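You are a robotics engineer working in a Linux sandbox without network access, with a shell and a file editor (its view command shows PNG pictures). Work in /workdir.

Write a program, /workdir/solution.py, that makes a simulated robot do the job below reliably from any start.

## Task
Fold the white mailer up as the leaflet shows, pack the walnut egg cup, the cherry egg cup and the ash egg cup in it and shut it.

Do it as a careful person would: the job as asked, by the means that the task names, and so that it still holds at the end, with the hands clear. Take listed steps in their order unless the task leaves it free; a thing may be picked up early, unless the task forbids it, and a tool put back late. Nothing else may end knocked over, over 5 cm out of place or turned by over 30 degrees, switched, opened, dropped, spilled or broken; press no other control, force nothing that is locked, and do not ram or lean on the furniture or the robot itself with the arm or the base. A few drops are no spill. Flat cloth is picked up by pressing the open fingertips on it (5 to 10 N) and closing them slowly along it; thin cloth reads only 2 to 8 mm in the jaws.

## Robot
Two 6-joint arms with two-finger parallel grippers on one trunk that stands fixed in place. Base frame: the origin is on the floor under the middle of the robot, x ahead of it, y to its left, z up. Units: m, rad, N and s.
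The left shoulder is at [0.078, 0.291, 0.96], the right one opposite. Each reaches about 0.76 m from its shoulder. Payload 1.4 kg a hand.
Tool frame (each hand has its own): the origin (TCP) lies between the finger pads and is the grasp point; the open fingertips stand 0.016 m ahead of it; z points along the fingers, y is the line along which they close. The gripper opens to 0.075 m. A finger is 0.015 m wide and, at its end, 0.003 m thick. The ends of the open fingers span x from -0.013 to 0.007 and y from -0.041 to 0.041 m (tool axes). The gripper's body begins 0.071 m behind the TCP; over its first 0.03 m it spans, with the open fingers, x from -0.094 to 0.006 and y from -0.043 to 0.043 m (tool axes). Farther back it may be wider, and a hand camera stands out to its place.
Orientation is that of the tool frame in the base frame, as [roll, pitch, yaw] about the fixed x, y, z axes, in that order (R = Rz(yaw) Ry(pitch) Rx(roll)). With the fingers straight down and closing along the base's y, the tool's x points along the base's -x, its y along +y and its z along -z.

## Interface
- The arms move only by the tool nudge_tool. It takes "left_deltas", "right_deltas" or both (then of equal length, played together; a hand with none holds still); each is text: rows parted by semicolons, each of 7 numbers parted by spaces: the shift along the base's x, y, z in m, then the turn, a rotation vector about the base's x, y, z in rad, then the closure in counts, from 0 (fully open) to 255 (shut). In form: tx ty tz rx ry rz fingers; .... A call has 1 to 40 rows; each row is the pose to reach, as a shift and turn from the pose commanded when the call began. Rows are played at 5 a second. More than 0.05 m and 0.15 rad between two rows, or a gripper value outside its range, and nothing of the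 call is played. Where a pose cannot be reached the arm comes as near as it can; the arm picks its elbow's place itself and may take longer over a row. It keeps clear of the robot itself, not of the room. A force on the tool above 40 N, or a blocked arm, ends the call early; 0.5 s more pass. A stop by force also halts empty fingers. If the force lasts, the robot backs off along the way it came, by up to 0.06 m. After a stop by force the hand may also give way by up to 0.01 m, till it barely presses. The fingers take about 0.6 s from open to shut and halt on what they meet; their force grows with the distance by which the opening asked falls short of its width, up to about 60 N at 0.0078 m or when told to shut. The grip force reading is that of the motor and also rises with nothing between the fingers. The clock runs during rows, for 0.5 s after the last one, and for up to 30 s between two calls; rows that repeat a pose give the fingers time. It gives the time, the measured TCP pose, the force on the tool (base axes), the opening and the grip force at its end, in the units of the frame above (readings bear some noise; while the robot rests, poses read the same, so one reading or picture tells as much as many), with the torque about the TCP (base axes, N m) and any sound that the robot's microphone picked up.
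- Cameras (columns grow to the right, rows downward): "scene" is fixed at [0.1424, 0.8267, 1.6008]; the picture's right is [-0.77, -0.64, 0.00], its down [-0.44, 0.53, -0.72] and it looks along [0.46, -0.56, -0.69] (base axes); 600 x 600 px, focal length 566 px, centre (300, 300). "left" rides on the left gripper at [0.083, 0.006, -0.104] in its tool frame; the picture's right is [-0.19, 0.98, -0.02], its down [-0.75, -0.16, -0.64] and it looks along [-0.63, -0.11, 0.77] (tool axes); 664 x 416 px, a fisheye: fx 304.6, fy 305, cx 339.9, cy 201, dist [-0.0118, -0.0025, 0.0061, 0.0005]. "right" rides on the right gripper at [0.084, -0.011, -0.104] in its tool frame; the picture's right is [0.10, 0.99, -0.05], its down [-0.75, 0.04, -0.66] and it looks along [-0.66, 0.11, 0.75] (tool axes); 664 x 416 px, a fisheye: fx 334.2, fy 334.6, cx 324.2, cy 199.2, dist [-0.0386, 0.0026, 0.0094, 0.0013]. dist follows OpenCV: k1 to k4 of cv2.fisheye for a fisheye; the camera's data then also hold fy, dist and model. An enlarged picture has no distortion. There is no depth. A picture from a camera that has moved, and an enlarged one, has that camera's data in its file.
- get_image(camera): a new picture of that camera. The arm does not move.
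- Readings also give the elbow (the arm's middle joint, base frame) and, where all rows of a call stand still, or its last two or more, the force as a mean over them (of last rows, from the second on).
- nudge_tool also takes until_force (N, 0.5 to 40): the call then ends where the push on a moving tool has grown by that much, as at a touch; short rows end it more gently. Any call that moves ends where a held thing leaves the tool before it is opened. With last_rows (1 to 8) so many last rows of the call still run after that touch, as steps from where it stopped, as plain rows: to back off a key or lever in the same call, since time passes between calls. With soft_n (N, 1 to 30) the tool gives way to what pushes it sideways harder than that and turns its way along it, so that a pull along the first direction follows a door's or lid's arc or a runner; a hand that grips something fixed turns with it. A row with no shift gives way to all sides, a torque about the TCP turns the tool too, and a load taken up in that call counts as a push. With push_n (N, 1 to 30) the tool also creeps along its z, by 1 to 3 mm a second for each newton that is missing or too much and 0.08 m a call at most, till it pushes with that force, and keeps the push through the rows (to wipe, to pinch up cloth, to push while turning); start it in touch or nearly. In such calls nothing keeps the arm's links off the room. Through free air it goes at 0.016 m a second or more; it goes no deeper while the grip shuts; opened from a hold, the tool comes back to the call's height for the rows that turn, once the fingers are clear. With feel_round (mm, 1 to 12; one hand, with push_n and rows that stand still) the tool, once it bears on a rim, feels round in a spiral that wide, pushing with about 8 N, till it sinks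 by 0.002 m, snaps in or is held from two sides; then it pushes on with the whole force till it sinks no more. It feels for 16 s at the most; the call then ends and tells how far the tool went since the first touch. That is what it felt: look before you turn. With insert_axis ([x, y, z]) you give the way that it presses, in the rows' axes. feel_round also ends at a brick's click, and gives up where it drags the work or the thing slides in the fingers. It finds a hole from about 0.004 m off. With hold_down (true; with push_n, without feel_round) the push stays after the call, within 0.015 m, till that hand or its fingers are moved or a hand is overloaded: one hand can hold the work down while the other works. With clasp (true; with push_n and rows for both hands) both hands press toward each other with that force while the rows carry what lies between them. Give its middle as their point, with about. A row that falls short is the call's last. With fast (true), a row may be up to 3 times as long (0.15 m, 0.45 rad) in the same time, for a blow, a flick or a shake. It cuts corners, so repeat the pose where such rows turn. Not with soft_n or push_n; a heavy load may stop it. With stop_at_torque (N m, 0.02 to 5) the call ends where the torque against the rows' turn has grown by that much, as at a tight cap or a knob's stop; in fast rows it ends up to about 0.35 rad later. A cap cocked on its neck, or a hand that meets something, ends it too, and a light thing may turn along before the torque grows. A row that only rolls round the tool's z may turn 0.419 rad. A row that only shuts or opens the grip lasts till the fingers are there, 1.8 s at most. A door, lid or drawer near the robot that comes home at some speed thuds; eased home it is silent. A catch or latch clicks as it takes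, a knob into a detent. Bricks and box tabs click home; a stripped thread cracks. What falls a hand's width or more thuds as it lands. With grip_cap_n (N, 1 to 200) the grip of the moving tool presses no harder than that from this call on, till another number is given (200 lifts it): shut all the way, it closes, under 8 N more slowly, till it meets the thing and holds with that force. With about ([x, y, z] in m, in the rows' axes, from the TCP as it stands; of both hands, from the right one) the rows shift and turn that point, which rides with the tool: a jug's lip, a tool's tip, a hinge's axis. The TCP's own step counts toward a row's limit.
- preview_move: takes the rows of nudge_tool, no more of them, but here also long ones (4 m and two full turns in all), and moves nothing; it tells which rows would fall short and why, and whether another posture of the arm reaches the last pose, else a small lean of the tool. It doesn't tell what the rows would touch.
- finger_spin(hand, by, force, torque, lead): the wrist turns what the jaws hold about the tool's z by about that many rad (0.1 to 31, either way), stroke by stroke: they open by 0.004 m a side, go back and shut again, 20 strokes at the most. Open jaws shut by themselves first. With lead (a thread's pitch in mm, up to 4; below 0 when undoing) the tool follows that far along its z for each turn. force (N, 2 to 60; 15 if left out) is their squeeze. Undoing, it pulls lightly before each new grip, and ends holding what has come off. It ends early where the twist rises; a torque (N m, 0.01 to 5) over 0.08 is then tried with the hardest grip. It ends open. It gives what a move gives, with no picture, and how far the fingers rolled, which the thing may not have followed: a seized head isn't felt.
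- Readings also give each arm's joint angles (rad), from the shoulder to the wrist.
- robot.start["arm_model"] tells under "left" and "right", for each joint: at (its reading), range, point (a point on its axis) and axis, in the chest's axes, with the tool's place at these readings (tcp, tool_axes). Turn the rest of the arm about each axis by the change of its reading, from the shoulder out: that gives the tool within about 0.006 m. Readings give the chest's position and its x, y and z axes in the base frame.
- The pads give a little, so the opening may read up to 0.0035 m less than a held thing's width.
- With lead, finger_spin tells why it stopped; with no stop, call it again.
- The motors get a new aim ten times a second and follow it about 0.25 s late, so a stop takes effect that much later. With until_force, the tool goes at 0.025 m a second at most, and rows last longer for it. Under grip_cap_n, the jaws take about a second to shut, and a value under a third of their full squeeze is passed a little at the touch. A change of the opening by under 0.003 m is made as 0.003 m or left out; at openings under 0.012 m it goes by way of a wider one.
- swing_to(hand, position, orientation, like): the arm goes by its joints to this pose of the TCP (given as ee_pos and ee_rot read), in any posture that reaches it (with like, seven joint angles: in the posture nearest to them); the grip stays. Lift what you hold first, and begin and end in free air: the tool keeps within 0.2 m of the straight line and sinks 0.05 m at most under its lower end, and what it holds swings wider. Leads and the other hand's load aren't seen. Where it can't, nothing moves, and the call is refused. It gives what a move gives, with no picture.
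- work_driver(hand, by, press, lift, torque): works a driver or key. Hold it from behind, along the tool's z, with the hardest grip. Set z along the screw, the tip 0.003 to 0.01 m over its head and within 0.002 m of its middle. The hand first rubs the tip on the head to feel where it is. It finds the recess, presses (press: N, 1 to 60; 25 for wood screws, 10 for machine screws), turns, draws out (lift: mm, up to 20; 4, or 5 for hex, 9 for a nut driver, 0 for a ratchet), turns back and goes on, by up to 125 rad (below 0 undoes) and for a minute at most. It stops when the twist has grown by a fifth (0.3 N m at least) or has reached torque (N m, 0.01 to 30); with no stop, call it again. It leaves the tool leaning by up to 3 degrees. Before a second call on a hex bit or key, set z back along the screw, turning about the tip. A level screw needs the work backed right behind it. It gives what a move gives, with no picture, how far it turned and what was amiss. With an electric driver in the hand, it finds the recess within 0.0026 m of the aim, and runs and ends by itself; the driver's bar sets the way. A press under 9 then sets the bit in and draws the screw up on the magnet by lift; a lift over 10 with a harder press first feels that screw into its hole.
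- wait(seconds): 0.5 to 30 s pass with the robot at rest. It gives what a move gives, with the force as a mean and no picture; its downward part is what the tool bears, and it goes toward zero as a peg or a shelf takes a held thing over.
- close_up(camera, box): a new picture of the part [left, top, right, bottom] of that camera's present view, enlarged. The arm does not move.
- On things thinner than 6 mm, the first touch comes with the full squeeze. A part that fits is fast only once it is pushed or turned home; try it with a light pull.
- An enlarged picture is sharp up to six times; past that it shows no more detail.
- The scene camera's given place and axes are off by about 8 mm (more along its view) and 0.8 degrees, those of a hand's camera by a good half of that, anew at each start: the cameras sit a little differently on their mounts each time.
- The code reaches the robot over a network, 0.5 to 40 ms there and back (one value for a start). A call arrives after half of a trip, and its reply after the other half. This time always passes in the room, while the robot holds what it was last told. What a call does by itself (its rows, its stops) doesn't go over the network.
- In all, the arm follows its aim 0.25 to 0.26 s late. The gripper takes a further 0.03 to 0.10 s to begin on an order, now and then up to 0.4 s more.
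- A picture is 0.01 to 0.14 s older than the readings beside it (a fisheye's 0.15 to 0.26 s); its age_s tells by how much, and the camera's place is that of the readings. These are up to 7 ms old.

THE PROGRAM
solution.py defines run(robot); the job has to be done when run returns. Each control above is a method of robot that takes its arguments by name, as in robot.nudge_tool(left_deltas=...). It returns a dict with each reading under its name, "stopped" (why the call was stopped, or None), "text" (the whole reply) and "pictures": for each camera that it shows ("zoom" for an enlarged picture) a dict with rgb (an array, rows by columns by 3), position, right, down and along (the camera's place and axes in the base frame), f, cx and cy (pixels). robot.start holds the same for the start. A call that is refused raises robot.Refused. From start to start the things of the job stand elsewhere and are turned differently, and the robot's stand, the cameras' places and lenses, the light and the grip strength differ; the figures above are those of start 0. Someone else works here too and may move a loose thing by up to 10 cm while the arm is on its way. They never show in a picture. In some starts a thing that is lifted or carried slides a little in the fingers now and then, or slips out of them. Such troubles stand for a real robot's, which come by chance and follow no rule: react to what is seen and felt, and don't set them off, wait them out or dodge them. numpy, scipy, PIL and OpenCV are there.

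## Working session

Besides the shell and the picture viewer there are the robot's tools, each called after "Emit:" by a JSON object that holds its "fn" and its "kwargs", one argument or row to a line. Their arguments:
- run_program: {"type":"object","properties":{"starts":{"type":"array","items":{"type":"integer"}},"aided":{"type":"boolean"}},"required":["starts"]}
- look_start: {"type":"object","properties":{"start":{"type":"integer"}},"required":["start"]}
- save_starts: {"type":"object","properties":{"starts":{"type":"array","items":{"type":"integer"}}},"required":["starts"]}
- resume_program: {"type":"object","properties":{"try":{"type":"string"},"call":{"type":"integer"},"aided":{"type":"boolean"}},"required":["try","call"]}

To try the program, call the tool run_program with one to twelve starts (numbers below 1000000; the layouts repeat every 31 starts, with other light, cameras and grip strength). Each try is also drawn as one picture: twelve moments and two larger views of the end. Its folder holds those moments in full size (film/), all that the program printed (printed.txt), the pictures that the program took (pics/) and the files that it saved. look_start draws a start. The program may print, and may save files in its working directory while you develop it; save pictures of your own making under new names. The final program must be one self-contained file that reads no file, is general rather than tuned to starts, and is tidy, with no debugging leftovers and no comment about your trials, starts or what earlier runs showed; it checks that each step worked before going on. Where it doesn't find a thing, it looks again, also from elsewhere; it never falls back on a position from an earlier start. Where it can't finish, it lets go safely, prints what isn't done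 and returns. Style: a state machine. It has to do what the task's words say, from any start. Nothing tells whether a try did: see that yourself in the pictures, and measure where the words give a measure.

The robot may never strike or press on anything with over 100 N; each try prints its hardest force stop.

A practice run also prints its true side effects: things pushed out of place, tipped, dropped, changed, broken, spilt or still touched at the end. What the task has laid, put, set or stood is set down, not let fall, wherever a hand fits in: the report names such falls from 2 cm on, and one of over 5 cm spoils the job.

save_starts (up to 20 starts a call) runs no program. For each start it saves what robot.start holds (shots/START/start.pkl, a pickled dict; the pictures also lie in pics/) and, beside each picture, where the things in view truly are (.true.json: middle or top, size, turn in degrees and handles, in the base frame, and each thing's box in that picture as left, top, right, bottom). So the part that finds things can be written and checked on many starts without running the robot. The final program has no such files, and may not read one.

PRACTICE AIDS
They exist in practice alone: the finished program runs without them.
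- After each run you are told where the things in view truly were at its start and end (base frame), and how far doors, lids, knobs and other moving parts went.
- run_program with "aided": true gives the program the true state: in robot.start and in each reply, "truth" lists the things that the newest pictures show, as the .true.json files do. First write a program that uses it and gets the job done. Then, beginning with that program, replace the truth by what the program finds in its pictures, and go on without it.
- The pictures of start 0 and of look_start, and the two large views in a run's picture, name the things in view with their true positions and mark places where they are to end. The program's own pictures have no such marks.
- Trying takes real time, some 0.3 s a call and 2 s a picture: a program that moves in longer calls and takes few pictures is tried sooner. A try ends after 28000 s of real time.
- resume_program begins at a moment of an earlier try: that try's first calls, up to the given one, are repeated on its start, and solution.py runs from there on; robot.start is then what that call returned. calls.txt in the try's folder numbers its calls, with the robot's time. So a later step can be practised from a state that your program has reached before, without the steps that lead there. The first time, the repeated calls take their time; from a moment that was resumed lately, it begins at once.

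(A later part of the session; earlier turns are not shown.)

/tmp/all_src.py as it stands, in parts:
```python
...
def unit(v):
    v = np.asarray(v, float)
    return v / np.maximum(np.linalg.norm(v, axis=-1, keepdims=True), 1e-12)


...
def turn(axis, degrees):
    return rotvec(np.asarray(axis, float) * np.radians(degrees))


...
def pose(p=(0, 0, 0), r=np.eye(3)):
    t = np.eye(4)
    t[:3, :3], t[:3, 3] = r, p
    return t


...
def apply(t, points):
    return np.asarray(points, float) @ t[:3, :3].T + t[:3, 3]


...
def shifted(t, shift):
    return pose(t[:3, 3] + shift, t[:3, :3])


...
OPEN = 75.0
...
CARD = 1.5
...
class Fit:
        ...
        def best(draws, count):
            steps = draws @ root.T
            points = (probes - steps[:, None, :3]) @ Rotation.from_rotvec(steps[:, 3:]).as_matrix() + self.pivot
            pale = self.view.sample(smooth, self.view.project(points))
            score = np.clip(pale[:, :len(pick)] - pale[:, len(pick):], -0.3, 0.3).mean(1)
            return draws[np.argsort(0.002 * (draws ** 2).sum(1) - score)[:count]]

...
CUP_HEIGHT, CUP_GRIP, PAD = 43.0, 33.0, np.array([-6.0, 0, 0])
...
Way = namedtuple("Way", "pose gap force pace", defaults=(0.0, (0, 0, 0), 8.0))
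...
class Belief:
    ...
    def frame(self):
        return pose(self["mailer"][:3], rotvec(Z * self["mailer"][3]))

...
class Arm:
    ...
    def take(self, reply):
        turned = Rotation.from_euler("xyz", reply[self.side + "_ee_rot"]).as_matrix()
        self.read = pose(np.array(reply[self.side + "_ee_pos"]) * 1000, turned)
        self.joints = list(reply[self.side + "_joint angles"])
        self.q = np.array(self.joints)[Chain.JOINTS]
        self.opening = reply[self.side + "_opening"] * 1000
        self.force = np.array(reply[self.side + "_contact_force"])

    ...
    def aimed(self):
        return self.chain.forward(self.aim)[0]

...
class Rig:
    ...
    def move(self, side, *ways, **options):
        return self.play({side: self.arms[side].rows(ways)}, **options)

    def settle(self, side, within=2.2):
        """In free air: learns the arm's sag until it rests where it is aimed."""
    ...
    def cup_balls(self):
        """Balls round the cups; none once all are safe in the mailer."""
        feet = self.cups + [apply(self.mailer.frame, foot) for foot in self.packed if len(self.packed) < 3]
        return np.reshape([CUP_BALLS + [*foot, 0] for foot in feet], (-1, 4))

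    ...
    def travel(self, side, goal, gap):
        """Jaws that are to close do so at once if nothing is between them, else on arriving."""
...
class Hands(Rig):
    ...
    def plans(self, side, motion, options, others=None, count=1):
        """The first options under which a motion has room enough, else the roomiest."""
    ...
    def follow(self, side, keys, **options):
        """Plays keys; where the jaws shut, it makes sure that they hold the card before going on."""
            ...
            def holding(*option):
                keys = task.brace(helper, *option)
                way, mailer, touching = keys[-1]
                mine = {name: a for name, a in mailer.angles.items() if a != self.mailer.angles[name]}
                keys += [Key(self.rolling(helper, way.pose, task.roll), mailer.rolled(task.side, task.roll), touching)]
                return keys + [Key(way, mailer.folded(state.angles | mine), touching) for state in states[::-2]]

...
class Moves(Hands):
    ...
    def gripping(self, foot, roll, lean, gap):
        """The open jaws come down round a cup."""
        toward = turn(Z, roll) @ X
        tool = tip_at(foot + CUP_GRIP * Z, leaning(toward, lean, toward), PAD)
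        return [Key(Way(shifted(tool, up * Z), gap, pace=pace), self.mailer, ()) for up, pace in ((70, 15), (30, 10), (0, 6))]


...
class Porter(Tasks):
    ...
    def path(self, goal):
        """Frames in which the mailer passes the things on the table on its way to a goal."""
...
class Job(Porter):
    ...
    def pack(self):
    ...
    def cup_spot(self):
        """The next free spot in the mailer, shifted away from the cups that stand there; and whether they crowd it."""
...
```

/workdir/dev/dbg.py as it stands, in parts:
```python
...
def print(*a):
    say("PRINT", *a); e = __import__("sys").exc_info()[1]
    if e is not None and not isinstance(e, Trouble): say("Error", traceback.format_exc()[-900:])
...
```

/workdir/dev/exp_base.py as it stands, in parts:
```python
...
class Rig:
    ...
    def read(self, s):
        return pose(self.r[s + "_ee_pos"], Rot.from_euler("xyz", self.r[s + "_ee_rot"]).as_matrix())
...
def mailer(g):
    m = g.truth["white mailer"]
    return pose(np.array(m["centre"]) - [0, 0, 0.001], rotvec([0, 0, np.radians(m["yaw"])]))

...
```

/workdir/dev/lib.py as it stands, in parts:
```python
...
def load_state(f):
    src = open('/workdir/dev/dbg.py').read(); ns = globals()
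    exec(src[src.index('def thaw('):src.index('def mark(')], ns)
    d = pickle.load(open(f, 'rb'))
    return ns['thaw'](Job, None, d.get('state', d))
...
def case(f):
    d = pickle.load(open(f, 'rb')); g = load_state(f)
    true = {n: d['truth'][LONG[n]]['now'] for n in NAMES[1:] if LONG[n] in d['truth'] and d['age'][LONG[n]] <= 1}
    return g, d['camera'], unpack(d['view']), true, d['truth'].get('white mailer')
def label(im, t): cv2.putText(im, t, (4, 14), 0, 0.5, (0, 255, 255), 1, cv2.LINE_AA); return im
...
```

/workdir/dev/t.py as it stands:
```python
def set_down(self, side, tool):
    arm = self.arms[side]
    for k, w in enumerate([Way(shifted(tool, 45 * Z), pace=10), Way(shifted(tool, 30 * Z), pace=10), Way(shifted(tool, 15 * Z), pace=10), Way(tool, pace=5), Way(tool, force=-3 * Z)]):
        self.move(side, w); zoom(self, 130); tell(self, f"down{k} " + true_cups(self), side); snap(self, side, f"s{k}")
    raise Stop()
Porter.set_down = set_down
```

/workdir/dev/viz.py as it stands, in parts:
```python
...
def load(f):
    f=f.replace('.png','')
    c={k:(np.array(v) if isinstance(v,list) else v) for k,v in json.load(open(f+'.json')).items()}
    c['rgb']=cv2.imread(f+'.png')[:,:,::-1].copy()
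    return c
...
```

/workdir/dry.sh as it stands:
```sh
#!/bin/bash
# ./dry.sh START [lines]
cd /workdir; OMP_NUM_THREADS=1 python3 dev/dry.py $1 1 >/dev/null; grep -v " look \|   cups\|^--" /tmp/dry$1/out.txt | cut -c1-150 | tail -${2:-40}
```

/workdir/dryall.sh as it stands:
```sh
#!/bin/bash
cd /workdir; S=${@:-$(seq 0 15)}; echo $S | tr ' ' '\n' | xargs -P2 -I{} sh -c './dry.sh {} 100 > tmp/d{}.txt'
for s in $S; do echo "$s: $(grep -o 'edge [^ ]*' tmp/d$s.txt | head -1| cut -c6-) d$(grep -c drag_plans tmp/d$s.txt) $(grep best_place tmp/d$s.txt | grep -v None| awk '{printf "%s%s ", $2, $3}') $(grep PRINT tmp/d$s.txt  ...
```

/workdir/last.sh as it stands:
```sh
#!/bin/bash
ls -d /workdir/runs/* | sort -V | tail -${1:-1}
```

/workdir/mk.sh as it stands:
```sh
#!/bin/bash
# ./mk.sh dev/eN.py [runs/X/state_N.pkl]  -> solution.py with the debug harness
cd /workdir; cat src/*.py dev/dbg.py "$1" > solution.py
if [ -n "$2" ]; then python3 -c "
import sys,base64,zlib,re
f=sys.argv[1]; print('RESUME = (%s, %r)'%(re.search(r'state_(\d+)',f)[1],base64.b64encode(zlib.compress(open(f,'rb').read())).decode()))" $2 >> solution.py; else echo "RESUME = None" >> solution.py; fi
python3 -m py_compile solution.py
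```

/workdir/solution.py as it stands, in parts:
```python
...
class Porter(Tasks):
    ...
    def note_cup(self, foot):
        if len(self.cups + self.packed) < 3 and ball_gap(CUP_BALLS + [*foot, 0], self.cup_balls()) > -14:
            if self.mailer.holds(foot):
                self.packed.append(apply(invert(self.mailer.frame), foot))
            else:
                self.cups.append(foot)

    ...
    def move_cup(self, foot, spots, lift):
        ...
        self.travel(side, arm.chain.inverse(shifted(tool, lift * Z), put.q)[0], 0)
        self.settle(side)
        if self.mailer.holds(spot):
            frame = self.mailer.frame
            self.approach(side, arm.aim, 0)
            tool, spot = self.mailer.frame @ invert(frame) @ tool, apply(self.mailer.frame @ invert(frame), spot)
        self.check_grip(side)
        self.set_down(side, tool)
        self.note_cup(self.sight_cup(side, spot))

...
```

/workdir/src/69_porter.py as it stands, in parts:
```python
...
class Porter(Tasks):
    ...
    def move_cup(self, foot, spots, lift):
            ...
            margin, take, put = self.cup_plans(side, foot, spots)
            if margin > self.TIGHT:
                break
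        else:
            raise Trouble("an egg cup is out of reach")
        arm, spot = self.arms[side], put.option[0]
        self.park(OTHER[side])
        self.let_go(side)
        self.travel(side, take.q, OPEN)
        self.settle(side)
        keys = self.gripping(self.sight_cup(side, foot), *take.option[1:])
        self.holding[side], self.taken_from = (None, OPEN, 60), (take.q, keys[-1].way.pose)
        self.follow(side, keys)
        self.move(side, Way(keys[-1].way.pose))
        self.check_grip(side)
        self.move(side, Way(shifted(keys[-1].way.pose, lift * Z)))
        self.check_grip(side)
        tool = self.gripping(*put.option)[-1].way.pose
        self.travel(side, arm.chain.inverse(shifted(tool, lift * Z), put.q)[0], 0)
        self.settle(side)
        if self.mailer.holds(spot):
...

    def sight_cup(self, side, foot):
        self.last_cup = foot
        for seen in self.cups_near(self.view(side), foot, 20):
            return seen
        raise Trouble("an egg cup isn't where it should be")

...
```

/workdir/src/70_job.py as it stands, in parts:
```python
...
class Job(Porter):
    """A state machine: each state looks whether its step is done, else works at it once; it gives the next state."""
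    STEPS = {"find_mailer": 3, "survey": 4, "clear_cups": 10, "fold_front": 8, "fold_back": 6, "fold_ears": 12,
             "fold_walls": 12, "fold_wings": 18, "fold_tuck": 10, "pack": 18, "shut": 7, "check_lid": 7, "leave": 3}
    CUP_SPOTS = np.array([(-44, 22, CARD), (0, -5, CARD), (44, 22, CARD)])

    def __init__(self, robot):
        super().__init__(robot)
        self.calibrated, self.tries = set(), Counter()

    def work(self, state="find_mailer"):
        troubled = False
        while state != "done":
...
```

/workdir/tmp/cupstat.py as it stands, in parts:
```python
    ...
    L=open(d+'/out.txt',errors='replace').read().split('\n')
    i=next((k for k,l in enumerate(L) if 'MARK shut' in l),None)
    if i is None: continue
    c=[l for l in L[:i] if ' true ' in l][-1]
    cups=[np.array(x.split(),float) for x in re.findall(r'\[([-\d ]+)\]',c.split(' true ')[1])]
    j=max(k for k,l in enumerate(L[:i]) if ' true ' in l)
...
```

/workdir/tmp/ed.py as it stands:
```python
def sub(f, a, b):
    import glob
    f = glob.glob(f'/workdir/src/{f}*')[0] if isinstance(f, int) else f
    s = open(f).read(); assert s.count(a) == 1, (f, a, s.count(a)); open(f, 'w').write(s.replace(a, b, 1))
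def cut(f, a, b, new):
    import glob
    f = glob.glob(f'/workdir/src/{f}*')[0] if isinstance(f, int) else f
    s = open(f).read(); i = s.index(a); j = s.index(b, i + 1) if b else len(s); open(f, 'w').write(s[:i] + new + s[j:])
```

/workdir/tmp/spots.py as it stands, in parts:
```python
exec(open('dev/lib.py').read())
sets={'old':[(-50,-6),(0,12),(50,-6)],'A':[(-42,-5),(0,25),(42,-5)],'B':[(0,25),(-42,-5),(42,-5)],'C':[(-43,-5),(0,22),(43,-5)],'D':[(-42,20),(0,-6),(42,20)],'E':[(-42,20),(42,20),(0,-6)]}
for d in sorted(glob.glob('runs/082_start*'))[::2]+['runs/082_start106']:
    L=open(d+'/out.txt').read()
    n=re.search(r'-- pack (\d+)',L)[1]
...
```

View /workdir/tmp/m.png

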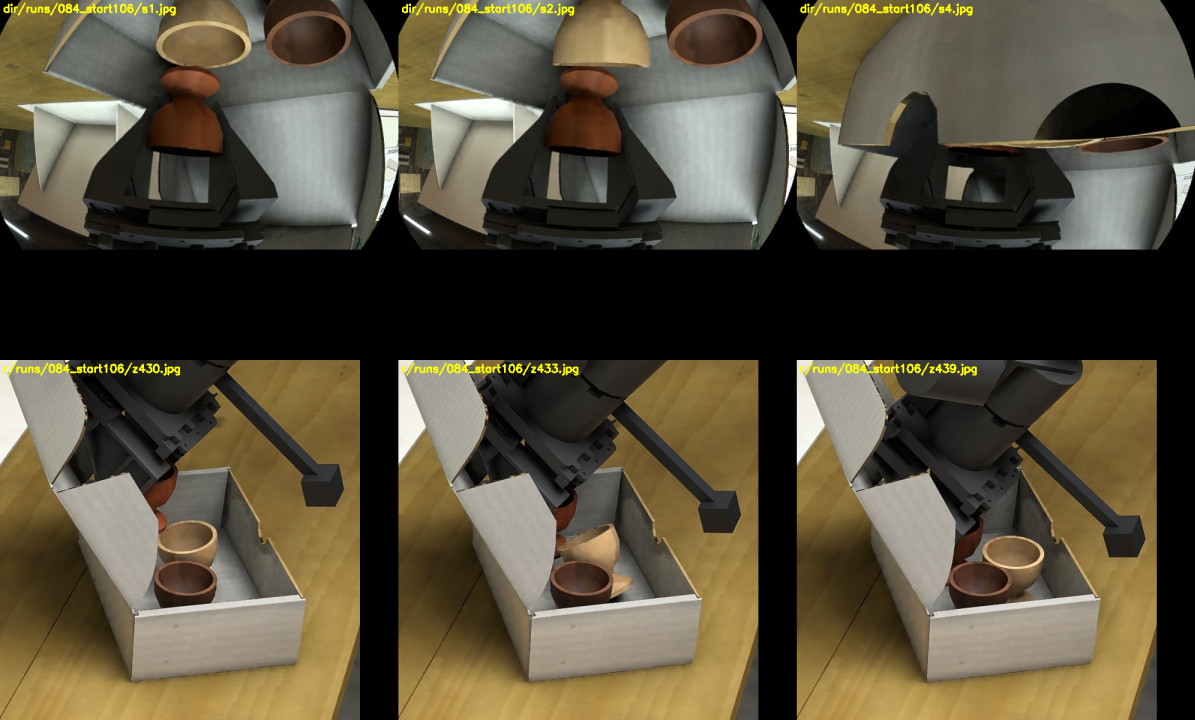

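```bash
cd /workdir && cat > tmp/q.py <<'EOF'
exec(open('dev/lib.py').read())
OLD=np.array([(-50,-6,CARD),(0,12,CARD),(50,-6,CARD)])
rows=[]
for d in sorted(glob.glob('runs/08[23]_start*')):
    T=open(d+'/out.txt').read(); T=T[:T.index('MARK shut')]
    for m in re.finditer(r'(?:-- pack|MARK pack.*call) (\d+)\n((?:(?!-- pack).*\n)*?)  move_cup -> (.*) true (.*) \d+s',T):
        try: g=load_state(f'{d}/state_{m[1]}.pkl')
        except Exception: continue
        look=re.findall(r'\[(\d+)\] look (.).*box=\[([-\d ]+)\],(-?\d+)',m[2])[-1]
        v=pickle.load(open(f'{d}/v{int(look[0]):03d}{look[1]}.pkl','rb')); h=load_state(f'{d}/v{int(look[0]):03d}{look[1]}.pkl')
        spot=max(OLD,key=lambda s:min([45]+[np.linalg.norm(s-o) for o in h.packed])) if '082' in d else h.cup_spot()[0]
        tool=h.arms['right'].tool(); lean=np.degrees(np.arccos(-tool[2,2])); t=unit(tool[:3,0]*[1,1,0])
        b=v['truth']['white mailer']; B=pose(np.array(b['centre'])*1000,turn(Z,b['yaw']))
        cups=[np.array(x.split(),float) for x in re.findall(r'\[([-\d ]+)\]',m[4])]
        e=min((c-apply(B,spot) for c in cups),key=np.linalg.norm)
        held=max((np.array(x['centre'])*1000 for n,x in v['truth'].items() if n.endswith('cup')),key=lambda c:c[2])
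        ez=held[2]-B[2,3]-(apply(tool,PAD)[2]-h.mailer.frame[2,3]-11)
        seen=np.array(eval(m[3])[-1]); es=B[:3,:3]@np.r_[seen-spot[:2],0]
        rows.append((round(lean),round(np.degrees(np.arctan2(t[1],t[0])))%360,spot[0],e@t,e@np.cross(Z,t),ez,es@t,es@np.cross(Z,t)))
rows=np.array(rows)
for k in sorted({(round(r[0]/12)*12,round(r[2]/10)) for r in rows}):
    s=rows[(np.round(rows[:,0]/12)*12==k[0])&(np.round(rows[:,2]/10)==k[1])]; print(k,len(s),'roll',sorted(set(s[:,1].astype(int).tolist())),'mean',s[:,3:].mean(0).round(1),'sd',s[:,3:].std(0).round(1))
EOF
OMP_NUM_THREADS=1 python3 tmp/q.py
```

```text
(0, -5) 1 roll [124] mean [   0.9   -0.7 -174.     0.4    3. ] sd [0. 0. 0. 0. 0.]
(0, 5) 1 roll [330] mean [ 3.5 -0.4  0.3 -0.3  1.4] sd [0. 0. 0. 0. 0.]
(24, -5) 9 roll [134, 135] mean [ 0.4  1.   1.2 -3.   1.3] sd [5.1 2.1 1.9 3.6 1.9]
(24, 0) 1 roll [254] mean [ 8.4 -0.1  4.3  4.6 -2.1] sd [0. 0. 0. 0. 0.]
(24, 5) 6 roll [270, 285] mean [ 2.6 -1.8 -0.1 -0.3 -3. ] sd [3.6 3.  1.9 2.5 2.9]
(36, -5) 2 roll [255, 270] mean [ 3.6 -3.  -1.1  0.4 -5.3] sd [3.7 0.  2.7 3.9 1. ]
(36, -4) 1 roll [239] mean [ 9.8  1.6 -3.6  2.8  0.6] sd [0. 0. 0. 0. 0.]
(36, 0) 11 roll [149, 150, 165, 270] mean [ 0.5  0.3  0.1 -2.6  1. ] sd [5.4 1.3 2.2 2.3 1. ]
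(36, 4) 1 roll [164] mean [  5.5 -12.2   5.   -1.5  -9.1] sd [0. 0. 0. 0. 0.]
(36, 5) 5 roll [285, 286] mean [ 6.5  1.5  1.3  1.1 -0.2] sd [4.1 3.1 1.8 1.1 2. ]
```

```bash
cd /workdir && cat > tmp/e.py <<'EOF'
import sys; sys.path.insert(0,'tmp')
from ed import *
sub(70, '[(-44, 22, CARD), (0, -5, CARD), (44, 22, CARD)]', '[(-45, -6, CARD), (0, 22, CARD), (45, -6, CARD)]')
sub(69, '''        self.travel(side, take.q, OPEN)
        self.settle(side)
        keys = self.gripping(self.sight_cup(side, foot), *take.option[1:])
        self.holding[side], self.taken_from = (None, OPEN, 60), (take.q, keys[-1].way.pose)
''', '''        self.overlook(side, *take.option)
        keys = self.gripping(self.sight_cup(side, foot), *take.option[1:])
        self.follow(side, keys[:1])
        self.settle(side)
        self.holding[side], self.taken_from = (None, OPEN, 60), (take.q, keys[-1].way.pose)
''')
sub(69, '''    def sight_cup(self, side, foot):''', '''    def overlook(self, side, foot, roll, lean, gap):
        """Takes a hand over a cup, as upright as it can be, since a steep view tells a place best."""
        options = [(foot, roll, steep, gap) for steep in (-10, 0, lean / 2, lean)]
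        for plan in self.plans(side, lambda *option: self.gripping(*option)[:1], options):
            self.travel(side, plan.q, OPEN)
            self.settle(side)

    def sight_cup(self, side, foot):''')
sub(69, '''    def set_down(self, side, tool):
        arm = self.arms[side]
''', '''    def set_down(self, side, tool):
        """Where the cup's foot catches on another cup, it is lowered a little farther from that."""
        arm = self.arms[side]
        for _ in range(3):
            self.move(side, Way(shifted(tool, 28 * Z), pace=10))
            away = min((apply(tool, PAD) - self.cup_balls()[:, :3]) * [1, 1, 0], key=np.linalg.norm, default=99 * X)
            if (arm.tool() - arm.aimed())[2, 3] < 8 or np.linalg.norm(away) > 65:
                break
            tool = shifted(tool, 6 * unit(away))
            self.move(side, Way(shifted(tool, 55 * Z)))
''')
EOF
python3 tmp/e.py; ./mk.sh dev/full.py && ./dryall.sh 0 13; ./mk.sh dev/full.py runs/082_start106/state_365.pkl
```

```text
0: 386,4.2 d1 11(461,170,-86) 13(428,170,-110) 12(483,40,-90) 8(495,0,-62)    418
13: 266,-4.5 d1 11(359,65,-94) 13(325,50,-110) 12(369,40,-90) 8(411,0,-62)    435
```

Emit:
{"fn": "resume_program", "kwargs": {
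  "try": "082_start106",
  "call": 365,
  "aided": true
}}

```text
start 106: the program ran to its end; ended at 1450 s after 92 calls; force stops 0; side effects: none; picture: runs/085_start106/film.png
truly, at the start (base frame, m): white mailer middle [0.41, 0.018, 0.746], turned -72.0 degrees; walnut egg cup middle [0.436, -0.306, 0.768], turned -77.0 degrees; white mailer inside top [0.414, 0.019, 0.747], turned -72.0 degrees; cherry egg cup middle [0.31, -0.228, 0.768], turned -109.0 degrees; ash egg cup middle [0.39, -0.217, 0.768], turned -77.0 degrees; white mailer left front ear middle [0.295, 0.101, 0.746], turned to -0.0 degrees (shut 90.0, open 0.0); white mailer front wall middle [0.329, -0.008, 0.746], turned to 0.0 degrees (shut 90.0, open 0.0); white mailer left outer wall middle [0.374, 0.13, 0.746], turned to 0.0 degrees (shut 90.0, open 0.0); white mailer left wall top middle [0.365, 0.158, 0.746], turned to 0.0 degrees (shut 90.0, open 0.0); white mailer left inner wall middle [0.356, 0.186, 0.746], turned to 0.0 degrees (shut 90.0, open 0.0); white mailer right front ear middle [0.365, -0.116, 0.746], turned to -0.0 degrees (shut 90.0, open 0.0); white mailer right inner wall middle [0.464, -0.15, 0.746], turned to 0.0 degrees (shut 90.0, open 0.0); white mailer right wall top middle [0.455, -0.122, 0.746], turned to 0.0 degrees (shut 90.0, open 0.0); white mailer left back ear middle [0.455, 0.152, 0.746], turned to 0.0 degrees (shut 90.0, open 0.0); white mailer right outer wall middle [0.446, -0.094, 0.746], turned to 0.0 degrees (shut 90.0, open 0.0); white mailer back wall middle [0.491, 0.044, 0.746], turned to -0.0 degrees (shut 90.0, open 0.0)
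truly, at the end (base frame, m): white mailer middle [0.412, 0.001, 0.746], turned -62.0 degrees; walnut egg cup middle [0.384, 0.034, 0.77], turned -39.0 degrees; white mailer inside top [0.415, 0.003, 0.747], turned -62.0 degrees; cherry egg cup middle [0.43, 0.006, 0.77], turned -63.0 degrees; ash egg cup middle [0.426, -0.051, 0.77], turned -85.0 degrees
truly, parts that move: white mailer left front ear turns from 90 (shut) to 0 (open) degrees: -0 at the start, -0 to 89.5 on the way, 89.5 at the end; white mailer front wall turns from 90 (shut) to 0 (open) degrees: 0 at the start, 0 to 91.4 on the way, 89.1 at the end; white mailer left outer wall turns from 90 (shut) to 0 (open) degrees: 0 at the start, 0 to 89.5 on the way, 89.5 at the end; white mailer left wall top turns from 90 (shut) to 0 (open) degrees: 0 at the start, 0 to 86.7 on the way, 86.7 at the end; white mailer left inner wall turns from 90 (shut) to 0 (open) degrees: 0 at the start, 0 to 92.6 on the way, 92.5 at the end; white mailer right front ear turns from 90 (shut) to 0 (open) degrees: -0 at the start, -0 to 89.5 on the way, 89.5 at the end; white mailer right inner wall turns from 90 (shut) to 0 (open) degrees: 0 at the start, 0 to 90.8 on the way, 90.8 at the end; white mailer right wall top turns from 90 (shut) to 0 (open) degrees: 0 at the start, 0 to 88.4 on the way, 88.4 at the end
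```

```bash
cd /workdir && grep -av "search_cups" $(./last.sh)/out.txt | cut -c1-130; sed -i "s/'runs\/08\[23\]_start\*'/'runs\/085_start*'/" tmp/q.py; OMP_NUM_THREADS=1 python3 tmp/q.py
```

```text
-- pack 365
  best_place -3 None 0s
  best_place 9 (398,0,-62) 0s
[371] look r 0.80x391 0.2s box=[403  36 746],-90,0 est=[398.3  39.6 745.9],-90.3  lid=-29/-29 tuck=62/59 rw=96/97
  carry right (398,0,-62) 24s
[376] look r 0.86x552 0.1s box=[403  -2 746],-63,0 est=[401.5   1.4 746. ],-63.1  tuck=62/59 lw=95/99
   cups 378 []
PRINT pack: an egg cup isn't where it should be
[379] look s 0.86x709 0.1s box=[403  -2 746],-63,0 est=[400.3   0.9 746. ],-62.8 
[382] look r 0.81x679 0.3s box=[403  -2 746],-63,0 est=[401.    1.2 746. ],-62.8  lw=?/96
[384] look r 0.80x633 0.3s box=[403  -2 746],-63,0 est=[400.2   0.3 746. ],-62.9  tuck=62/61
   cups 386 [0.85, 0.46, 0.43, 0.39]
-- pack 386
   cups 388 [0.85]
[395] look r 0.82x176 0.2s box=[403  -2 746],-63,0 est=[401.7   0.9 745.9],-62.6  lw=95/94
   cups 399 [0.76, 0.21, 0.19, 0.17]
  move_cup -> [[481, -402], [-49, -5]] true [ 483 -395  768] [378  33 770] [ 308 -401  768] 29s
-- pack 399
   cups 401 [0.81]
[411] look r 0.74x282 1.3s box=[403  -2 746],-63,0 est=[402.3   0.7 745.9],-63.1 
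   cups 415 [0.74, 0.24]
  move_cup -> [[481, -402], [-49, -5], [10, 30]] true [ 483 -395  768] [380  33 770] [426   5 770] 33s
-- pack 415
   cups 419 [0.71, 0.22]
[427] look r 0.80x408 0.8s box=[406  -1 746],-62,0 est=[404.3   3.4 745.9],-62.2  tuck=57/60 lw=?/98
   cups 431 [0.8, 0.34]
  move_cup -> [[-49, -5], [10, 30], [48, -12]] true [421 -52 770] [380  33 770] [426   5 770] 30s
-- pack 431
[433] look r 0.81x592 0.5s box=[406  -1 746],-62,0 est=[402.3   1.9 745.9],-62.6  tuck=57/57 lw=?/95
[435] look r 0.84x693 0.3s box=[406  -1 746],-62,0 est=[404.9   2.5 746. ],-61.5  tuck=?/54 rw=96/99
=== MARK shut t=0 real=150 call 435
[438] look r 0.74x423 0.9s box=[406  -1 746],-62,0 est=[403.7   2.1 745.9],-61.6 
[442] look l 0.84x341 0.2s box=[410   1 746],-62,0 est=[406.7   4.  746.2],-62.3  tuck=57/56
   astray 3 o=34
   astray 7 o=34
   astray 7 o=34
=== MARK check_lid t=1422 real=295 call 451
[455] look l 0.90x604 0.1s box=[412   1 746],-62,0 est=[408.1   2.7 746.5],-61.6  front=89/90 lid=91/96 tuck=89/90 lw=?/90 rw=96/9
=== MARK leave t=0 real=303 call 455
PRINT The mailer is folded, packed and shut.
=== MARK end call 457
(24, -4) 1 roll [254] mean [ 2.1  1.4  2.8 -3.6 -2. ] sd [0. 0. 0. 0. 0.]
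(24, 4) 1 roll [270] mean [ 8.4 -0.9  2.4  5.5 -3.9] sd [0. 0. 0. 0. 0.]
(36, 0) 1 roll [165] mean [ -4.    2.    4.6 -12.6   2.2] sd [0. 0. 0. 0. 0.]
```

```bash
cd /workdir && cat > tmp/e.py <<'EOF'
import sys; sys.path.insert(0,'tmp')
from ed import *
sub(69, '''        self.note_cup(self.sight_cup(side, spot))''', '''        self.note_cup((spot + self.sight_cup(side, spot)) / 2)''')
EOF
python3 tmp/e.py; cat src/*.py > solution.py; python3 -m py_compile solution.py; python3 -m pyflakes solution.py 2>/dev/null | head; sed -n 1,30p solution.py
```

```text
import contextlib
import copy
import functools
import itertools
import re
from collections import Counter, namedtuple

import cv2
import numpy as np
from scipy import ndimage, signal
from scipy.optimize import least_squares
from scipy.spatial.transform import Rotation

# ---------------------------------------------------------------- geometry

X, Y, Z = np.eye(3)
SIDES = ("left", "right")
OTHER = {"left": "right", "right": "left"}
SIGN = {"left": -1, "right": 1}


def unit(v):
    v = np.asarray(v, float)
    return v / np.maximum(np.linalg.norm(v, axis=-1, keepdims=True), 1e-12)


def rotvec(v):
    angle = np.sqrt(v[0] ** 2 + v[1] ** 2 + v[2] ** 2)
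    if angle < 1e-12:
        return np.eye(3)
```

Emit:
{"fn": "run_program", "kwargs": {
  "starts": [16,17,18,19,20,21,22,23]
}}

```text
start 16: the program ran to its end; ended at 1515 s after 518 calls; force stops 1, the hardest at 49 N; side effects: none; picture: runs/086_start16/film.png
truly, at the start (base frame, m): white mailer middle [0.415, 0.058, 0.744], turned -68.0 degrees; walnut egg cup middle [0.277, -0.101, 0.764], turned 46.0 degrees; white mailer inside top [0.419, 0.06, 0.745], turned -68.0 degrees; cherry egg cup middle [0.404, -0.319, 0.764], turned 27.0 degrees; ash egg cup middle [0.322, -0.156, 0.764], turned -143.0 degrees; white mailer front wall middle [0.336, 0.027, 0.744], turned to 0.0 degrees (shut 90.0, open 0.0); white mailer left front ear middle [0.295, 0.134, 0.744], turned to -0.0 degrees (shut 90.0, open 0.0); white mailer left outer wall middle [0.372, 0.168, 0.744], turned to 0.0 degrees (shut 90.0, open 0.0); white mailer left wall top middle [0.361, 0.195, 0.744], turned to 0.0 degrees (shut 90.0, open 0.0); white mailer left inner wall middle [0.351, 0.222, 0.744], turned to 0.0 degrees (shut 90.0, open 0.0); white mailer right front ear middle [0.379, -0.079, 0.744], turned to -0.0 degrees (shut 90.0, open 0.0); white mailer back wall middle [0.495, 0.09, 0.744], turned to -0.0 degrees (shut 90.0, open 0.0); white mailer left back ear middle [0.451, 0.195, 0.744], turned to 0.0 degrees (shut 90.0, open 0.0); white mailer right outer wall middle [0.459, -0.052, 0.744], turned to 0.0 degrees (shut 90.0, open 0.0); white mailer right wall top middle [0.469, -0.079, 0.744], turned to 0.0 degrees (shut 90.0, open 0.0); white mailer right back ear middle [0.535, -0.017, 0.744], turned to 0.0 degrees (shut 90.0, open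 0.0)
truly, at the end (base frame, m): white mailer middle [0.391, 0.0, 0.744], turned -60.0 degrees; walnut egg cup middle [0.406, -0.041, 0.766], turned -164.0 degrees; cherry egg cup middle [0.364, 0.035, 0.766], turned 106.0 degrees; ash egg cup middle [0.413, 0.012, 0.766], turned -125.0 degrees
truly, parts that move: white mailer front wall turns from 90 (shut) to 0 (open) degrees: 0 at the start, 0 to 161.2 on the way, 89.1 at the end; white mailer left front ear turns from 90 (shut) to 0 (open) degrees: -0 at the start, -72.6 to 148.5 on the way, 89.5 at the end; white mailer left outer wall turns from 90 (shut) to 0 (open) degrees: 0 at the start, 0 to 90.5 on the way, 89.5 at the end; white mailer left wall top turns from 90 (shut) to 0 (open) degrees: 0 at the start, 0 to 103.3 on the way, 86.9 at the end; white mailer left inner wall turns from 90 (shut) to 0 (open) degrees: 0 at the start, 0 to 99.1 on the way, 92.4 at the end; white mailer right front ear turns from 90 (shut) to 0 (open) degrees: -0 at the start, -72.6 to 151.4 on the way, 89.5 at the end; white mailer back wall turns from 90 (shut) to 0 (open) degrees: -0 at the start, -0.4 to 91.8 on the way, 91.4 at the end; white mailer left back ear turns from 90 (shut) to 0 (open) degrees: 0 at the start, -9.9 to 152.3 on the way, 89.5 at the end
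pack: the right hand was stopped
The mailer is folded, packed and shut.

start 17: the program ran to its end; ended at 391 s after 117 calls; force stops 0; side effects: none; picture: runs/086_start17/film.png
truly, at the start (base frame, m): white mailer middle [0.484, 0.271, 0.74], turned -86.0 degrees; walnut egg cup middle [0.536, -0.248, 0.759], turned -163.0 degrees; white mailer inside top [0.488, 0.271, 0.741], turned -86.0 degrees; cherry egg cup middle [0.683, -0.029, 0.759], turned 13.0 degrees; ash egg cup middle [0.556, -0.069, 0.759], turned -41.0 degrees; white mailer front wall middle [0.399, 0.264, 0.74], turned to 0.0 degrees (shut 90.0, open 0.0); white mailer right front ear middle [0.409, 0.151, 0.74], turned to -0.0 degrees (shut 90.0, open 0.0); white mailer left front ear middle [0.392, 0.378, 0.74], turned to -0.0 degrees (shut 90.0, open 0.0); white mailer right outer wall middle [0.493, 0.153, 0.74], turned to 0.0 degrees (shut 90.0, open 0.0); white mailer left outer wall middle [0.475, 0.388, 0.74], turned to 0.0 degrees (shut 90.0, open 0.0); white mailer right wall top middle [0.495, 0.124, 0.74], turned to 0.0 degrees (shut 90.0, open 0.0); white mailer left wall top middle [0.473, 0.418, 0.74], turned to 0.0 degrees (shut 90.0, open 0.0); white mailer back wall middle [0.569, 0.277, 0.74], turned to -0.0 degrees (shut 90.0, open 0.0); white mailer right inner wall middle [0.498, 0.095, 0.74], turned to 0.0 degrees (shut 90.0, open 0.0); white mailer left inner wall middle [0.471, 0.446, 0.74], turned to 0.0 degrees (shut 90.0, open 0.0); white mailer right back ear middle [0.577, 0.163, 0.74], turned to 0.0 degrees (shut 90.0, open 0.0)
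truly, at the end (base frame, m): white mailer middle [0.484, 0.271, 0.74], turned -86.0 degrees; walnut egg cup middle [0.515, -0.398, 0.759], turned -163.0 degrees; white mailer inside top [0.488, 0.271, 0.741], turned -86.0 degrees; cherry egg cup middle [0.683, -0.029, 0.759], turned 13.0 degrees; ash egg cup middle [0.604, -0.399, 0.759], turned -38.0 degrees; white mailer left front ear middle [0.392, 0.378, 0.74], turned to -0.0 degrees (shut 90.0, open 0.0)
truly, parts that move: white mailer front wall turns from 90 (shut) to 0 (open) degrees: 0 at the start, 0 to 0 on the way, 0 at the end; white mailer right front ear turns from 90 (shut) to 0 (open) degrees: -0 at the start, -0 to -0 on the way, -0 at the end; white mailer left front ear turns from 90 (shut) to 0 (open) degrees: -0 at the start, -0 to -0 on the way, -0 at the end; white mailer right outer wall turns from 90 (shut) to 0 (open) degrees: 0 at the start, 0 to 0 on the way, 0 at the end; white mailer left outer wall turns from 90 (shut) to 0 (open) degrees: 0 at the start, 0 to 0 on the way, 0 at the end; white mailer right wall top turns from 90 (shut) to 0 (open) degrees: 0 at the start, 0 to 0 on the way, 0 at the end; white mailer left wall top turns from 90 (shut) to 0 (open) degrees: 0 at the start, 0 to 0 on the way, 0 at the end; white mailer back wall turns from 90 (shut) to 0 (open) degrees: -0 at the start, -0 to -0 on the way, -0 at the end
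clear_cups: an egg cup is out of reach
clear_cups: an egg cup is out of reach
clear_cups: an egg cup is out of reach
clear_cups: an egg cup is out of reach
clear_cups: an egg cup is out of reach
clear_cups: an egg cup is out of reach
clear_cups: an egg cup is out of reach
clear_cups: an egg cup is out of reach
Not done: clear cups, fold front, fold back, fold ears, fold walls, fold wings, fold tuck, pack, shut, check lid, leave

start 18: the program ran to its end; ended at 1422 s after 458 calls; force stops 0; side effects: none; picture: runs/086_start18/film.png
truly, at the start (base frame, m): white mailer middle [0.362, 0.059, 0.747], turned -91.0 degrees; walnut egg cup middle [0.37, -0.162, 0.767], turned 131.0 degrees; white mailer inside top [0.366, 0.059, 0.748], turned -91.0 degrees; cherry egg cup middle [0.431, -0.158, 0.767], turned -68.0 degrees; ash egg cup middle [0.303, -0.186, 0.767], turned 17.0 degrees; white mailer front wall middle [0.277, 0.06, 0.747], turned to 0.0 degrees (shut 90.0, open 0.0); white mailer right front ear middle [0.276, -0.054, 0.747], turned to -0.0 degrees (shut 90.0, open 0.0); white mailer left front ear middle [0.28, 0.174, 0.747], turned to -0.0 degrees (shut 90.0, open 0.0); white mailer right outer wall middle [0.36, -0.059, 0.747], turned to 0.0 degrees (shut 90.0, open 0.0); white mailer right wall top middle [0.36, -0.088, 0.747], turned to 0.0 degrees (shut 90.0, open 0.0); white mailer left outer wall middle [0.364, 0.177, 0.747], turned to 0.0 degrees (shut 90.0, open 0.0); white mailer back wall middle [0.447, 0.058, 0.747], turned to -0.0 degrees (shut 90.0, open 0.0); white mailer right inner wall middle [0.359, -0.117, 0.747], turned to 0.0 degrees (shut 90.0, open 0.0); white mailer left wall top middle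 [0.364, 0.206, 0.747], turned to 0.0 degrees (shut 90.0, open 0.0); white mailer right back ear middle [0.444, -0.056, 0.747], turned to 0.0 degrees (shut 90.0, open 0.0); white mailer left inner wall middle [0.364, 0.235, 0.747], turned to 0.0 degrees (shut 90.0, open 0.0)
truly, at the end (base frame, m): white mailer middle [0.407, 0.006, 0.747], turned -60.0 degrees
truly, parts that move: white mailer front wall turns from 90 (shut) to 0 (open) degrees: 0 at the start, 0 to 161.7 on the way, 89.1 at the end; white mailer right front ear turns from 90 (shut) to 0 (open) degrees: -0 at the start, -74 to 151.9 on the way, 89.5 at the end; white mailer left front ear turns from 90 (shut) to 0 (open) degrees: -0 at the start, -74 to 150.5 on the way, 89.5 at the end; white mailer right outer wall turns from 90 (shut) to 0 (open) degrees: 0 at the start, 0 to 90.5 on the way, 89.5 at the end; white mailer right wall top turns from 90 (shut) to 0 (open) degrees: 0 at the start, 0 to 103.1 on the way, 88.1 at the end; white mailer left outer wall turns from 90 (shut) to 0 (open) degrees: 0 at the start, -0.1 to 90.5 on the way, 89.5 at the end; white mailer back wall turns from 90 (shut) to 0 (open) degrees: -0 at the start, -0.3 to 91.8 on the way, 91.4 at the end; white mailer right inner wall turns from 90 (shut) to 0 (open) degrees: 0 at the start, 0 to 97.8 on the way, 91.1 at the end
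The mailer is folded, packed and shut.

start 19: the program ran to its end; ended at 1376 s after 467 calls; force stops 0; side effects: none; picture: runs/086_start19/film.png
truly, at the start (base frame, m): white mailer middle [0.44, 0.207, 0.74], turned -53.0 degrees; walnut egg cup middle [0.416, -0.1, 0.76], turned 77.0 degrees; white mailer inside top [0.443, 0.209, 0.741], turned -53.0 degrees; cherry egg cup middle [0.378, 0.025, 0.76], turned 3.0 degrees; ash egg cup middle [0.547, -0.149, 0.76], turned 78.0 degrees; white mailer left front ear middle [0.305, 0.248, 0.74], turned to -0.0 degrees (shut 90.0, open 0.0); white mailer front wall middle [0.372, 0.156, 0.74], turned to 0.0 degrees (shut 90.0, open 0.0); white mailer left outer wall middle [0.37, 0.301, 0.74], turned to -0.0 degrees (shut 90.0, open 0.0); white mailer left wall top middle [0.352, 0.325, 0.74], turned to 0.0 degrees (shut 90.0, open 0.0); white mailer left inner wall middle [0.335, 0.348, 0.74], turned to 0.0 degrees (shut 90.0, open 0.0); white mailer left back ear middle [0.44, 0.348, 0.74], turned to 0.0 degrees (shut 90.0, open 0.0); white mailer right front ear middle [0.441, 0.065, 0.74], turned to -0.0 degrees (shut 90.0, open 0.0); white mailer back wall middle [0.509, 0.258, 0.74], turned to -0.0 degrees (shut 90.0, open 0.0); white mailer right outer wall middle [0.51, 0.112, 0.74], turned to 0.0 degrees (shut 90.0, open 0.0); white mailer right wall top middle [0.528, 0.088, 0.74], turned to 0.0 degrees (shut 90.0, open 0.0); white mailer right back ear middle [0.576, 0.165, 0.74], turned to 0.0 degrees (shut 90.0, open 0.0)
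truly, at the end (base frame, m): 
truly, parts that move: white mailer left front ear turns from 90 (shut) to 0 (open) degrees: -0 at the start, -27.7 to 152.6 on the way, 89.5 at the end; white mailer front wall turns from 90 (shut) to 0 (open) degrees: 0 at the start, 0 to 150.1 on the way, 89.1 at the end; white mailer left outer wall turns from 90 (shut) to 0 (open) degrees: -0 at the start, -0 to 90.5 on the way, 89.5 at the end; white mailer left wall top turns from 90 (shut) to 0 (open) degrees: 0 at the start, -0.1 to 103.5 on the way, 86.9 at the end; white mailer left inner wall turns from 90 (shut) to 0 (open) degrees: 0 at the start, 0 to 101.1 on the way, 92.3 at the end; white mailer left back ear turns from 90 (shut) to 0 (open) degrees: 0 at the start, -3 to 155 on the way, 89.5 at the end; white mailer right front ear turns from 90 (shut) to 0 (open) degrees: -0 at the start, -27.7 to 151.1 on the way, 89.5 at the end; white mailer back wall turns from 90 (shut) to 0 (open) degrees: -0 at the start, -0.2 to 91.8 on the way, 91.4 at the end
The mailer is folded, packed and shut.

start 20: the program ran to its end; ended at 1423 s after 485 calls; force stops 0; side effects: none; picture: runs/086_start20/film.png
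truly, at the start (base frame, m): white mailer middle [0.435, 0.001, 0.739], turned -45.0 degrees; walnut egg cup middle [0.515, -0.337, 0.761], turned -33.0 degrees; white mailer inside top [0.438, 0.004, 0.74], turned -45.0 degrees; cherry egg cup middle [0.587, -0.271, 0.761], turned -68.0 degrees; ash egg cup middle [0.467, -0.293, 0.761], turned 152.0 degrees; white mailer left front ear middle [0.295, 0.022, 0.739], turned to -0.0 degrees (shut 90.0, open 0.0); white mailer left wall top middle [0.331, 0.105, 0.739], turned to 0.0 degrees (shut 90.0, open 0.0); white mailer left inner wall middle [0.31, 0.125, 0.739], turned to 0.0 degrees (shut 90.0, open 0.0); white mailer left outer wall middle [0.351, 0.084, 0.739], turned to -0.0 degrees (shut 90.0, open 0.0); white mailer front wall middle [0.375, -0.059, 0.739], turned to 0.0 degrees (shut 90.0, open 0.0); white mailer left back ear middle [0.413, 0.141, 0.739], turned to 0.0 degrees (shut 90.0, open 0.0); white mailer back wall middle [0.495, 0.062, 0.739], turned to -0.0 degrees (shut 90.0, open 0.0); white mailer right front ear middle [0.457, -0.139, 0.739], turned to -0.0 degrees (shut 90.0, open 0.0); white mailer left lid wing middle [0.484, 0.196, 0.739], turned to 0.0 degrees (shut 90.0, open 0.0); white mailer right outer wall middle [0.519, -0.082, 0.739], turned to 0.0 degrees (shut 90.0, open 0.0); white mailer lid middle [0.555, 0.121, 0.739], turned to -0.0 degrees (shut 90.0, open 0.0)
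truly, at the end (base frame, m): 
truly, parts that move: white mailer left front ear turns from 90 (shut) to 0 (open) degrees: -0 at the start, -72.1 to 149.2 on the way, 89.5 at the end; white mailer left wall top turns from 90 (shut) to 0 (open) degrees: 0 at the start, 0 to 102.9 on the way, 86.4 at the end; white mailer left inner wall turns from 90 (shut) to 0 (open) degrees: 0 at the start, 0 to 99.9 on the way, 92.8 at the end; white mailer left outer wall turns from 90 (shut) to 0 (open) degrees: -0 at the start, -0 to 90.5 on the way, 89.5 at the end; white mailer front wall turns from 90 (shut) to 0 (open) degrees: 0 at the start, 0 to 161.1 on the way, 89.1 at the end; white mailer left back ear turns from 90 (shut) to 0 (open) degrees: 0 at the start, -6.4 to 151.7 on the way, 89.5 at the end; white mailer back wall turns from 90 (shut) to 0 (open) degrees: -0 at the start, -0.5 to 91.8 on the way, 91.3 at the end; white mailer right front ear turns from 90 (shut) to 0 (open) degrees: -0 at the start, -72.1 to 150 on the way, 89.5 at the end
The mailer is folded, packed and shut.

start 21: the program ran to its end; ended at 1502 s after 497 calls; force stops 0; side effects: none; picture: runs/086_start21/film.png
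truly, at the start (base frame, m): white mailer middle [0.444, 0.407, 0.734], turned -114.0 degrees; walnut egg cup middle [0.463, 0.125, 0.753], turned 85.0 degrees; white mailer inside top [0.447, 0.406, 0.735], turned -114.0 degrees; cherry egg cup middle [0.506, -0.091, 0.753], turned 133.0 degrees; ash egg cup middle [0.433, 0.035, 0.753], turned 175.0 degrees; white mailer right front ear middle [0.321, 0.336, 0.734], turned to -0.0 degrees (shut 90.0, open 0.0); white mailer front wall middle [0.366, 0.441, 0.734], turned to 0.0 degrees (shut 90.0, open 0.0); white mailer right outer wall middle [0.397, 0.299, 0.734], turned to -0.0 degrees (shut 90.0, open 0.0); white mailer right wall top middle [0.385, 0.272, 0.734], turned to 0.0 degrees (shut 90.0, open 0.0); white mailer right inner wall middle [0.373, 0.246, 0.734], turned to 0.0 degrees (shut 90.0, open 0.0); white mailer right back ear middle [0.475, 0.269, 0.734], turned to 0.0 degrees (shut 90.0, open 0.0); white mailer left front ear middle [0.412, 0.545, 0.734], turned to -0.0 degrees (shut 90.0, open 0.0); white mailer back wall middle [0.522, 0.373, 0.734], turned to -0.0 degrees (shut 90.0, open 0.0); white mailer left outer wall middle [0.491, 0.515, 0.734], turned to -0.0 degrees (shut 90.0, open 0.0); white mailer left wall top middle [0.503, 0.542, 0.734], turned to 0.0 degrees (shut 90.0, open 0.0); white mailer right lid wing middle [0.561, 0.244, 0.734], turned to 0.0 degrees (shut 90.0, open 0.0)
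truly, at the end (base frame, m): white mailer middle [0.455, -0.004, 0.734], turned -62.0 degrees; white mailer inside top [0.458, -0.002, 0.735], turned -62.0 degrees; cherry egg cup middle [0.431, 0.035, 0.755], turned -146.0 degrees
truly, parts that move: white mailer right front ear turns from 90 (shut) to 0 (open) degrees: -0 at the start, -28.2 to 149.7 on the way, 89.5 at the end; white mailer front wall turns from 90 (shut) to 0 (open) degrees: 0 at the start, 0 to 150.2 on the way, 89.1 at the end; white mailer right outer wall turns from 90 (shut) to 0 (open) degrees: -0 at the start, -0 to 90.5 on the way, 89.5 at the end; white mailer right wall top turns from 90 (shut) to 0 (open) degrees: 0 at the start, 0 to 103.1 on the way, 87.2 at the end; white mailer right inner wall turns from 90 (shut) to 0 (open) degrees: 0 at the start, 0 to 98 on the way, 92 at the end; white mailer right back ear turns from 90 (shut) to 0 (open) degrees: 0 at the start, -4.8 to 156.1 on the way, 89.5 at the end; white mailer left front ear turns from 90 (shut) to 0 (open) degrees: -0 at the start, -28.2 to 153.3 on the way, 89.5 at the end; white mailer back wall turns from 90 (shut) to 0 (open) degrees: -0 at the start, -0.2 to 91.7 on the way, 91.4 at the end
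clear_cups: an egg cup isn't where it should be
The mailer is folded, packed and shut.

start 22: the program ran to its end; ended at 1434 s after 508 calls; force stops 0; side effects: none; picture: runs/086_start22/film.png
truly, at the start (base frame, m): white mailer middle [0.448, 0.072, 0.735], turned -81.0 degrees; walnut egg cup middle [0.542, -0.156, 0.755], turned 109.0 degrees; white mailer inside top [0.452, 0.073, 0.736], turned -81.0 degrees; cherry egg cup middle [0.623, -0.107, 0.755], turned -89.0 degrees; ash egg cup middle [0.633, -0.198, 0.755], turned -155.0 degrees; white mailer left front ear middle [0.348, 0.173, 0.735], turned to -0.0 degrees (shut 90.0, open 0.0); white mailer front wall middle [0.364, 0.06, 0.735], turned to 0.0 degrees (shut 90.0, open 0.0); white mailer left outer wall middle [0.43, 0.189, 0.735], turned to 0.0 degrees (shut 90.0, open 0.0); white mailer left wall top middle [0.426, 0.218, 0.735], turned to 0.0 degrees (shut 90.0, open 0.0); white mailer left inner wall middle [0.422, 0.247, 0.735], turned to 0.0 degrees (shut 90.0, open 0.0); white mailer right front ear middle [0.382, -0.053, 0.735], turned to -0.0 degrees (shut 90.0, open 0.0); white mailer left back ear middle [0.514, 0.198, 0.735], turned to 0.0 degrees (shut 90.0, open 0.0); white mailer back wall middle [0.532, 0.085, 0.735], turned to -0.0 degrees (shut 90.0, open 0.0); white mailer right outer wall middle [0.465, -0.044, 0.735], turned to 0.0 degrees (shut 90.0, open 0.0); white mailer right inner wall middle [0.474, -0.102, 0.735], turned to 0.0 degrees (shut 90.0, open 0.0); white mailer right wall top middle [0.47, -0.073, 0.735], turned to 0.0 degrees (shut 90.0, open 0.0)
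truly, at the end (base frame, m): white mailer middle [0.48, -0.01, 0.735], turned -62.0 degrees; walnut egg cup middle [0.494, -0.05, 0.757], turned -162.0 degrees; white mailer inside top [0.484, -0.008, 0.736], turned -62.0 degrees; cherry egg cup middle [0.454, 0.03, 0.757], turned -8.0 degrees; ash egg cup middle [0.486, 0.0, 0.757], turned 169.0 degrees
truly, parts that move: white mailer left front ear turns from 90 (shut) to 0 (open) degrees: -0 at the start, -27.7 to 156 on the way, 89.5 at the end; white mailer front wall turns from 90 (shut) to 0 (open) degrees: 0 at the start, 0 to 150 on the way, 89.1 at the end; white mailer left outer wall turns from 90 (shut) to 0 (open) degrees: 0 at the start, 0 to 90.5 on the way, 89.5 at the end; white mailer left wall top turns from 90 (shut) to 0 (open) degrees: 0 at the start, 0 to 103.2 on the way, 88.8 at the end; white mailer left inner wall turns from 90 (shut) to 0 (open) degrees: 0 at the start, 0 to 108.1 on the way, 90.4 at the end; white mailer right front ear turns from 90 (shut) to 0 (open) degrees: -0 at the start, -27.7 to 155 on the way, 89.5 at the end; white mailer left back ear turns from 90 (shut) to 0 (open) degrees: 0 at the start, -0.4 to 152 on the way, 89.5 at the end; white mailer back wall turns from 90 (shut) to 0 (open) degrees: -0 at the start, -0.2 to 91.8 on the way, 91.4 at the end
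pack: an egg cup isn't where it should be
The mailer is folded, packed and shut.

start 23: the program ran to its end; ended at 1544 s after 509 calls; force stops 1, the hardest at 40 N; side effects: none; picture: runs/086_start23/film.png
truly, at the start (base frame, m): white mailer middle [0.436, 0.097, 0.749], turned -70.0 degrees; walnut egg cup middle [0.512, -0.174, 0.77], turned 88.0 degrees; white mailer inside top [0.44, 0.098, 0.75], turned -70.0 degrees; cherry egg cup middle [0.373, -0.147, 0.77], turned 136.0 degrees; ash egg cup middle [0.456, -0.239, 0.77], turned -120.0 degrees; white mailer left front ear middle [0.318, 0.175, 0.749], turned to -0.0 degrees (shut 90.0, open 0.0); white mailer front wall middle [0.356, 0.068, 0.749], turned to 0.0 degrees (shut 90.0, open 0.0); white mailer left outer wall middle [0.395, 0.208, 0.749], turned to 0.0 degrees (shut 90.0, open 0.0); white mailer left wall top middle [0.385, 0.235, 0.749], turned to 0.0 degrees (shut 90.0, open 0.0); white mailer left inner wall middle [0.375, 0.262, 0.749], turned to 0.0 degrees (shut 90.0, open 0.0); white mailer right front ear middle [0.396, -0.039, 0.749], turned to -0.0 degrees (shut 90.0, open 0.0); white mailer left back ear middle [0.475, 0.233, 0.749], turned to 0.0 degrees (shut 90.0, open 0.0); white mailer right inner wall middle [0.496, -0.068, 0.749], turned to 0.0 degrees (shut 90.0, open 0.0); white mailer back wall middle [0.516, 0.127, 0.749], turned to -0.0 degrees (shut 90.0, open 0.0); white mailer right wall top middle [0.486, -0.041, 0.749], turned to 0.0 degrees (shut 90.0, open 0.0); white mailer right outer wall middle [0.476, -0.014, 0.749], turned to 0.0 degrees (shut 90.0, open 0.0)
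truly, at the end (base frame, m): white mailer middle [0.441, 0.0, 0.749], turned -59.0 degrees
truly, parts that move: white mailer left front ear turns from 90 (shut) to 0 (open) degrees: -0 at the start, -72.9 to 151.1 on the way, 89.5 at the end; white mailer front wall turns from 90 (shut) to 0 (open) degrees: 0 at the start, 0 to 161.3 on the way, 89.1 at the end; white mailer left outer wall turns from 90 (shut) to 0 (open) degrees: 0 at the start, 0 to 90.5 on the way, 89.5 at the end; white mailer left wall top turns from 90 (shut) to 0 (open) degrees: 0 at the start, -0.1 to 103.1 on the way, 88.5 at the end; white mailer left inner wall turns from 90 (shut) to 0 (open) degrees: 0 at the start, 0 to 107.8 on the way, 90.7 at the end; white mailer right front ear turns from 90 (shut) to 0 (open) degrees: -0 at the start, -72.9 to 146.9 on the way, 89.5 at the end; white mailer left back ear turns from 90 (shut) to 0 (open) degrees: 0 at the start, -2.1 to 157 on the way, 89.5 at the end; white mailer right inner wall turns from 90 (shut) to 0 (open) degrees: 0 at the start, 0 to 104.2 on the way, 91.5 at the end
fold_front: the right hand was stopped
The mailer is folded, packed and shut.
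```

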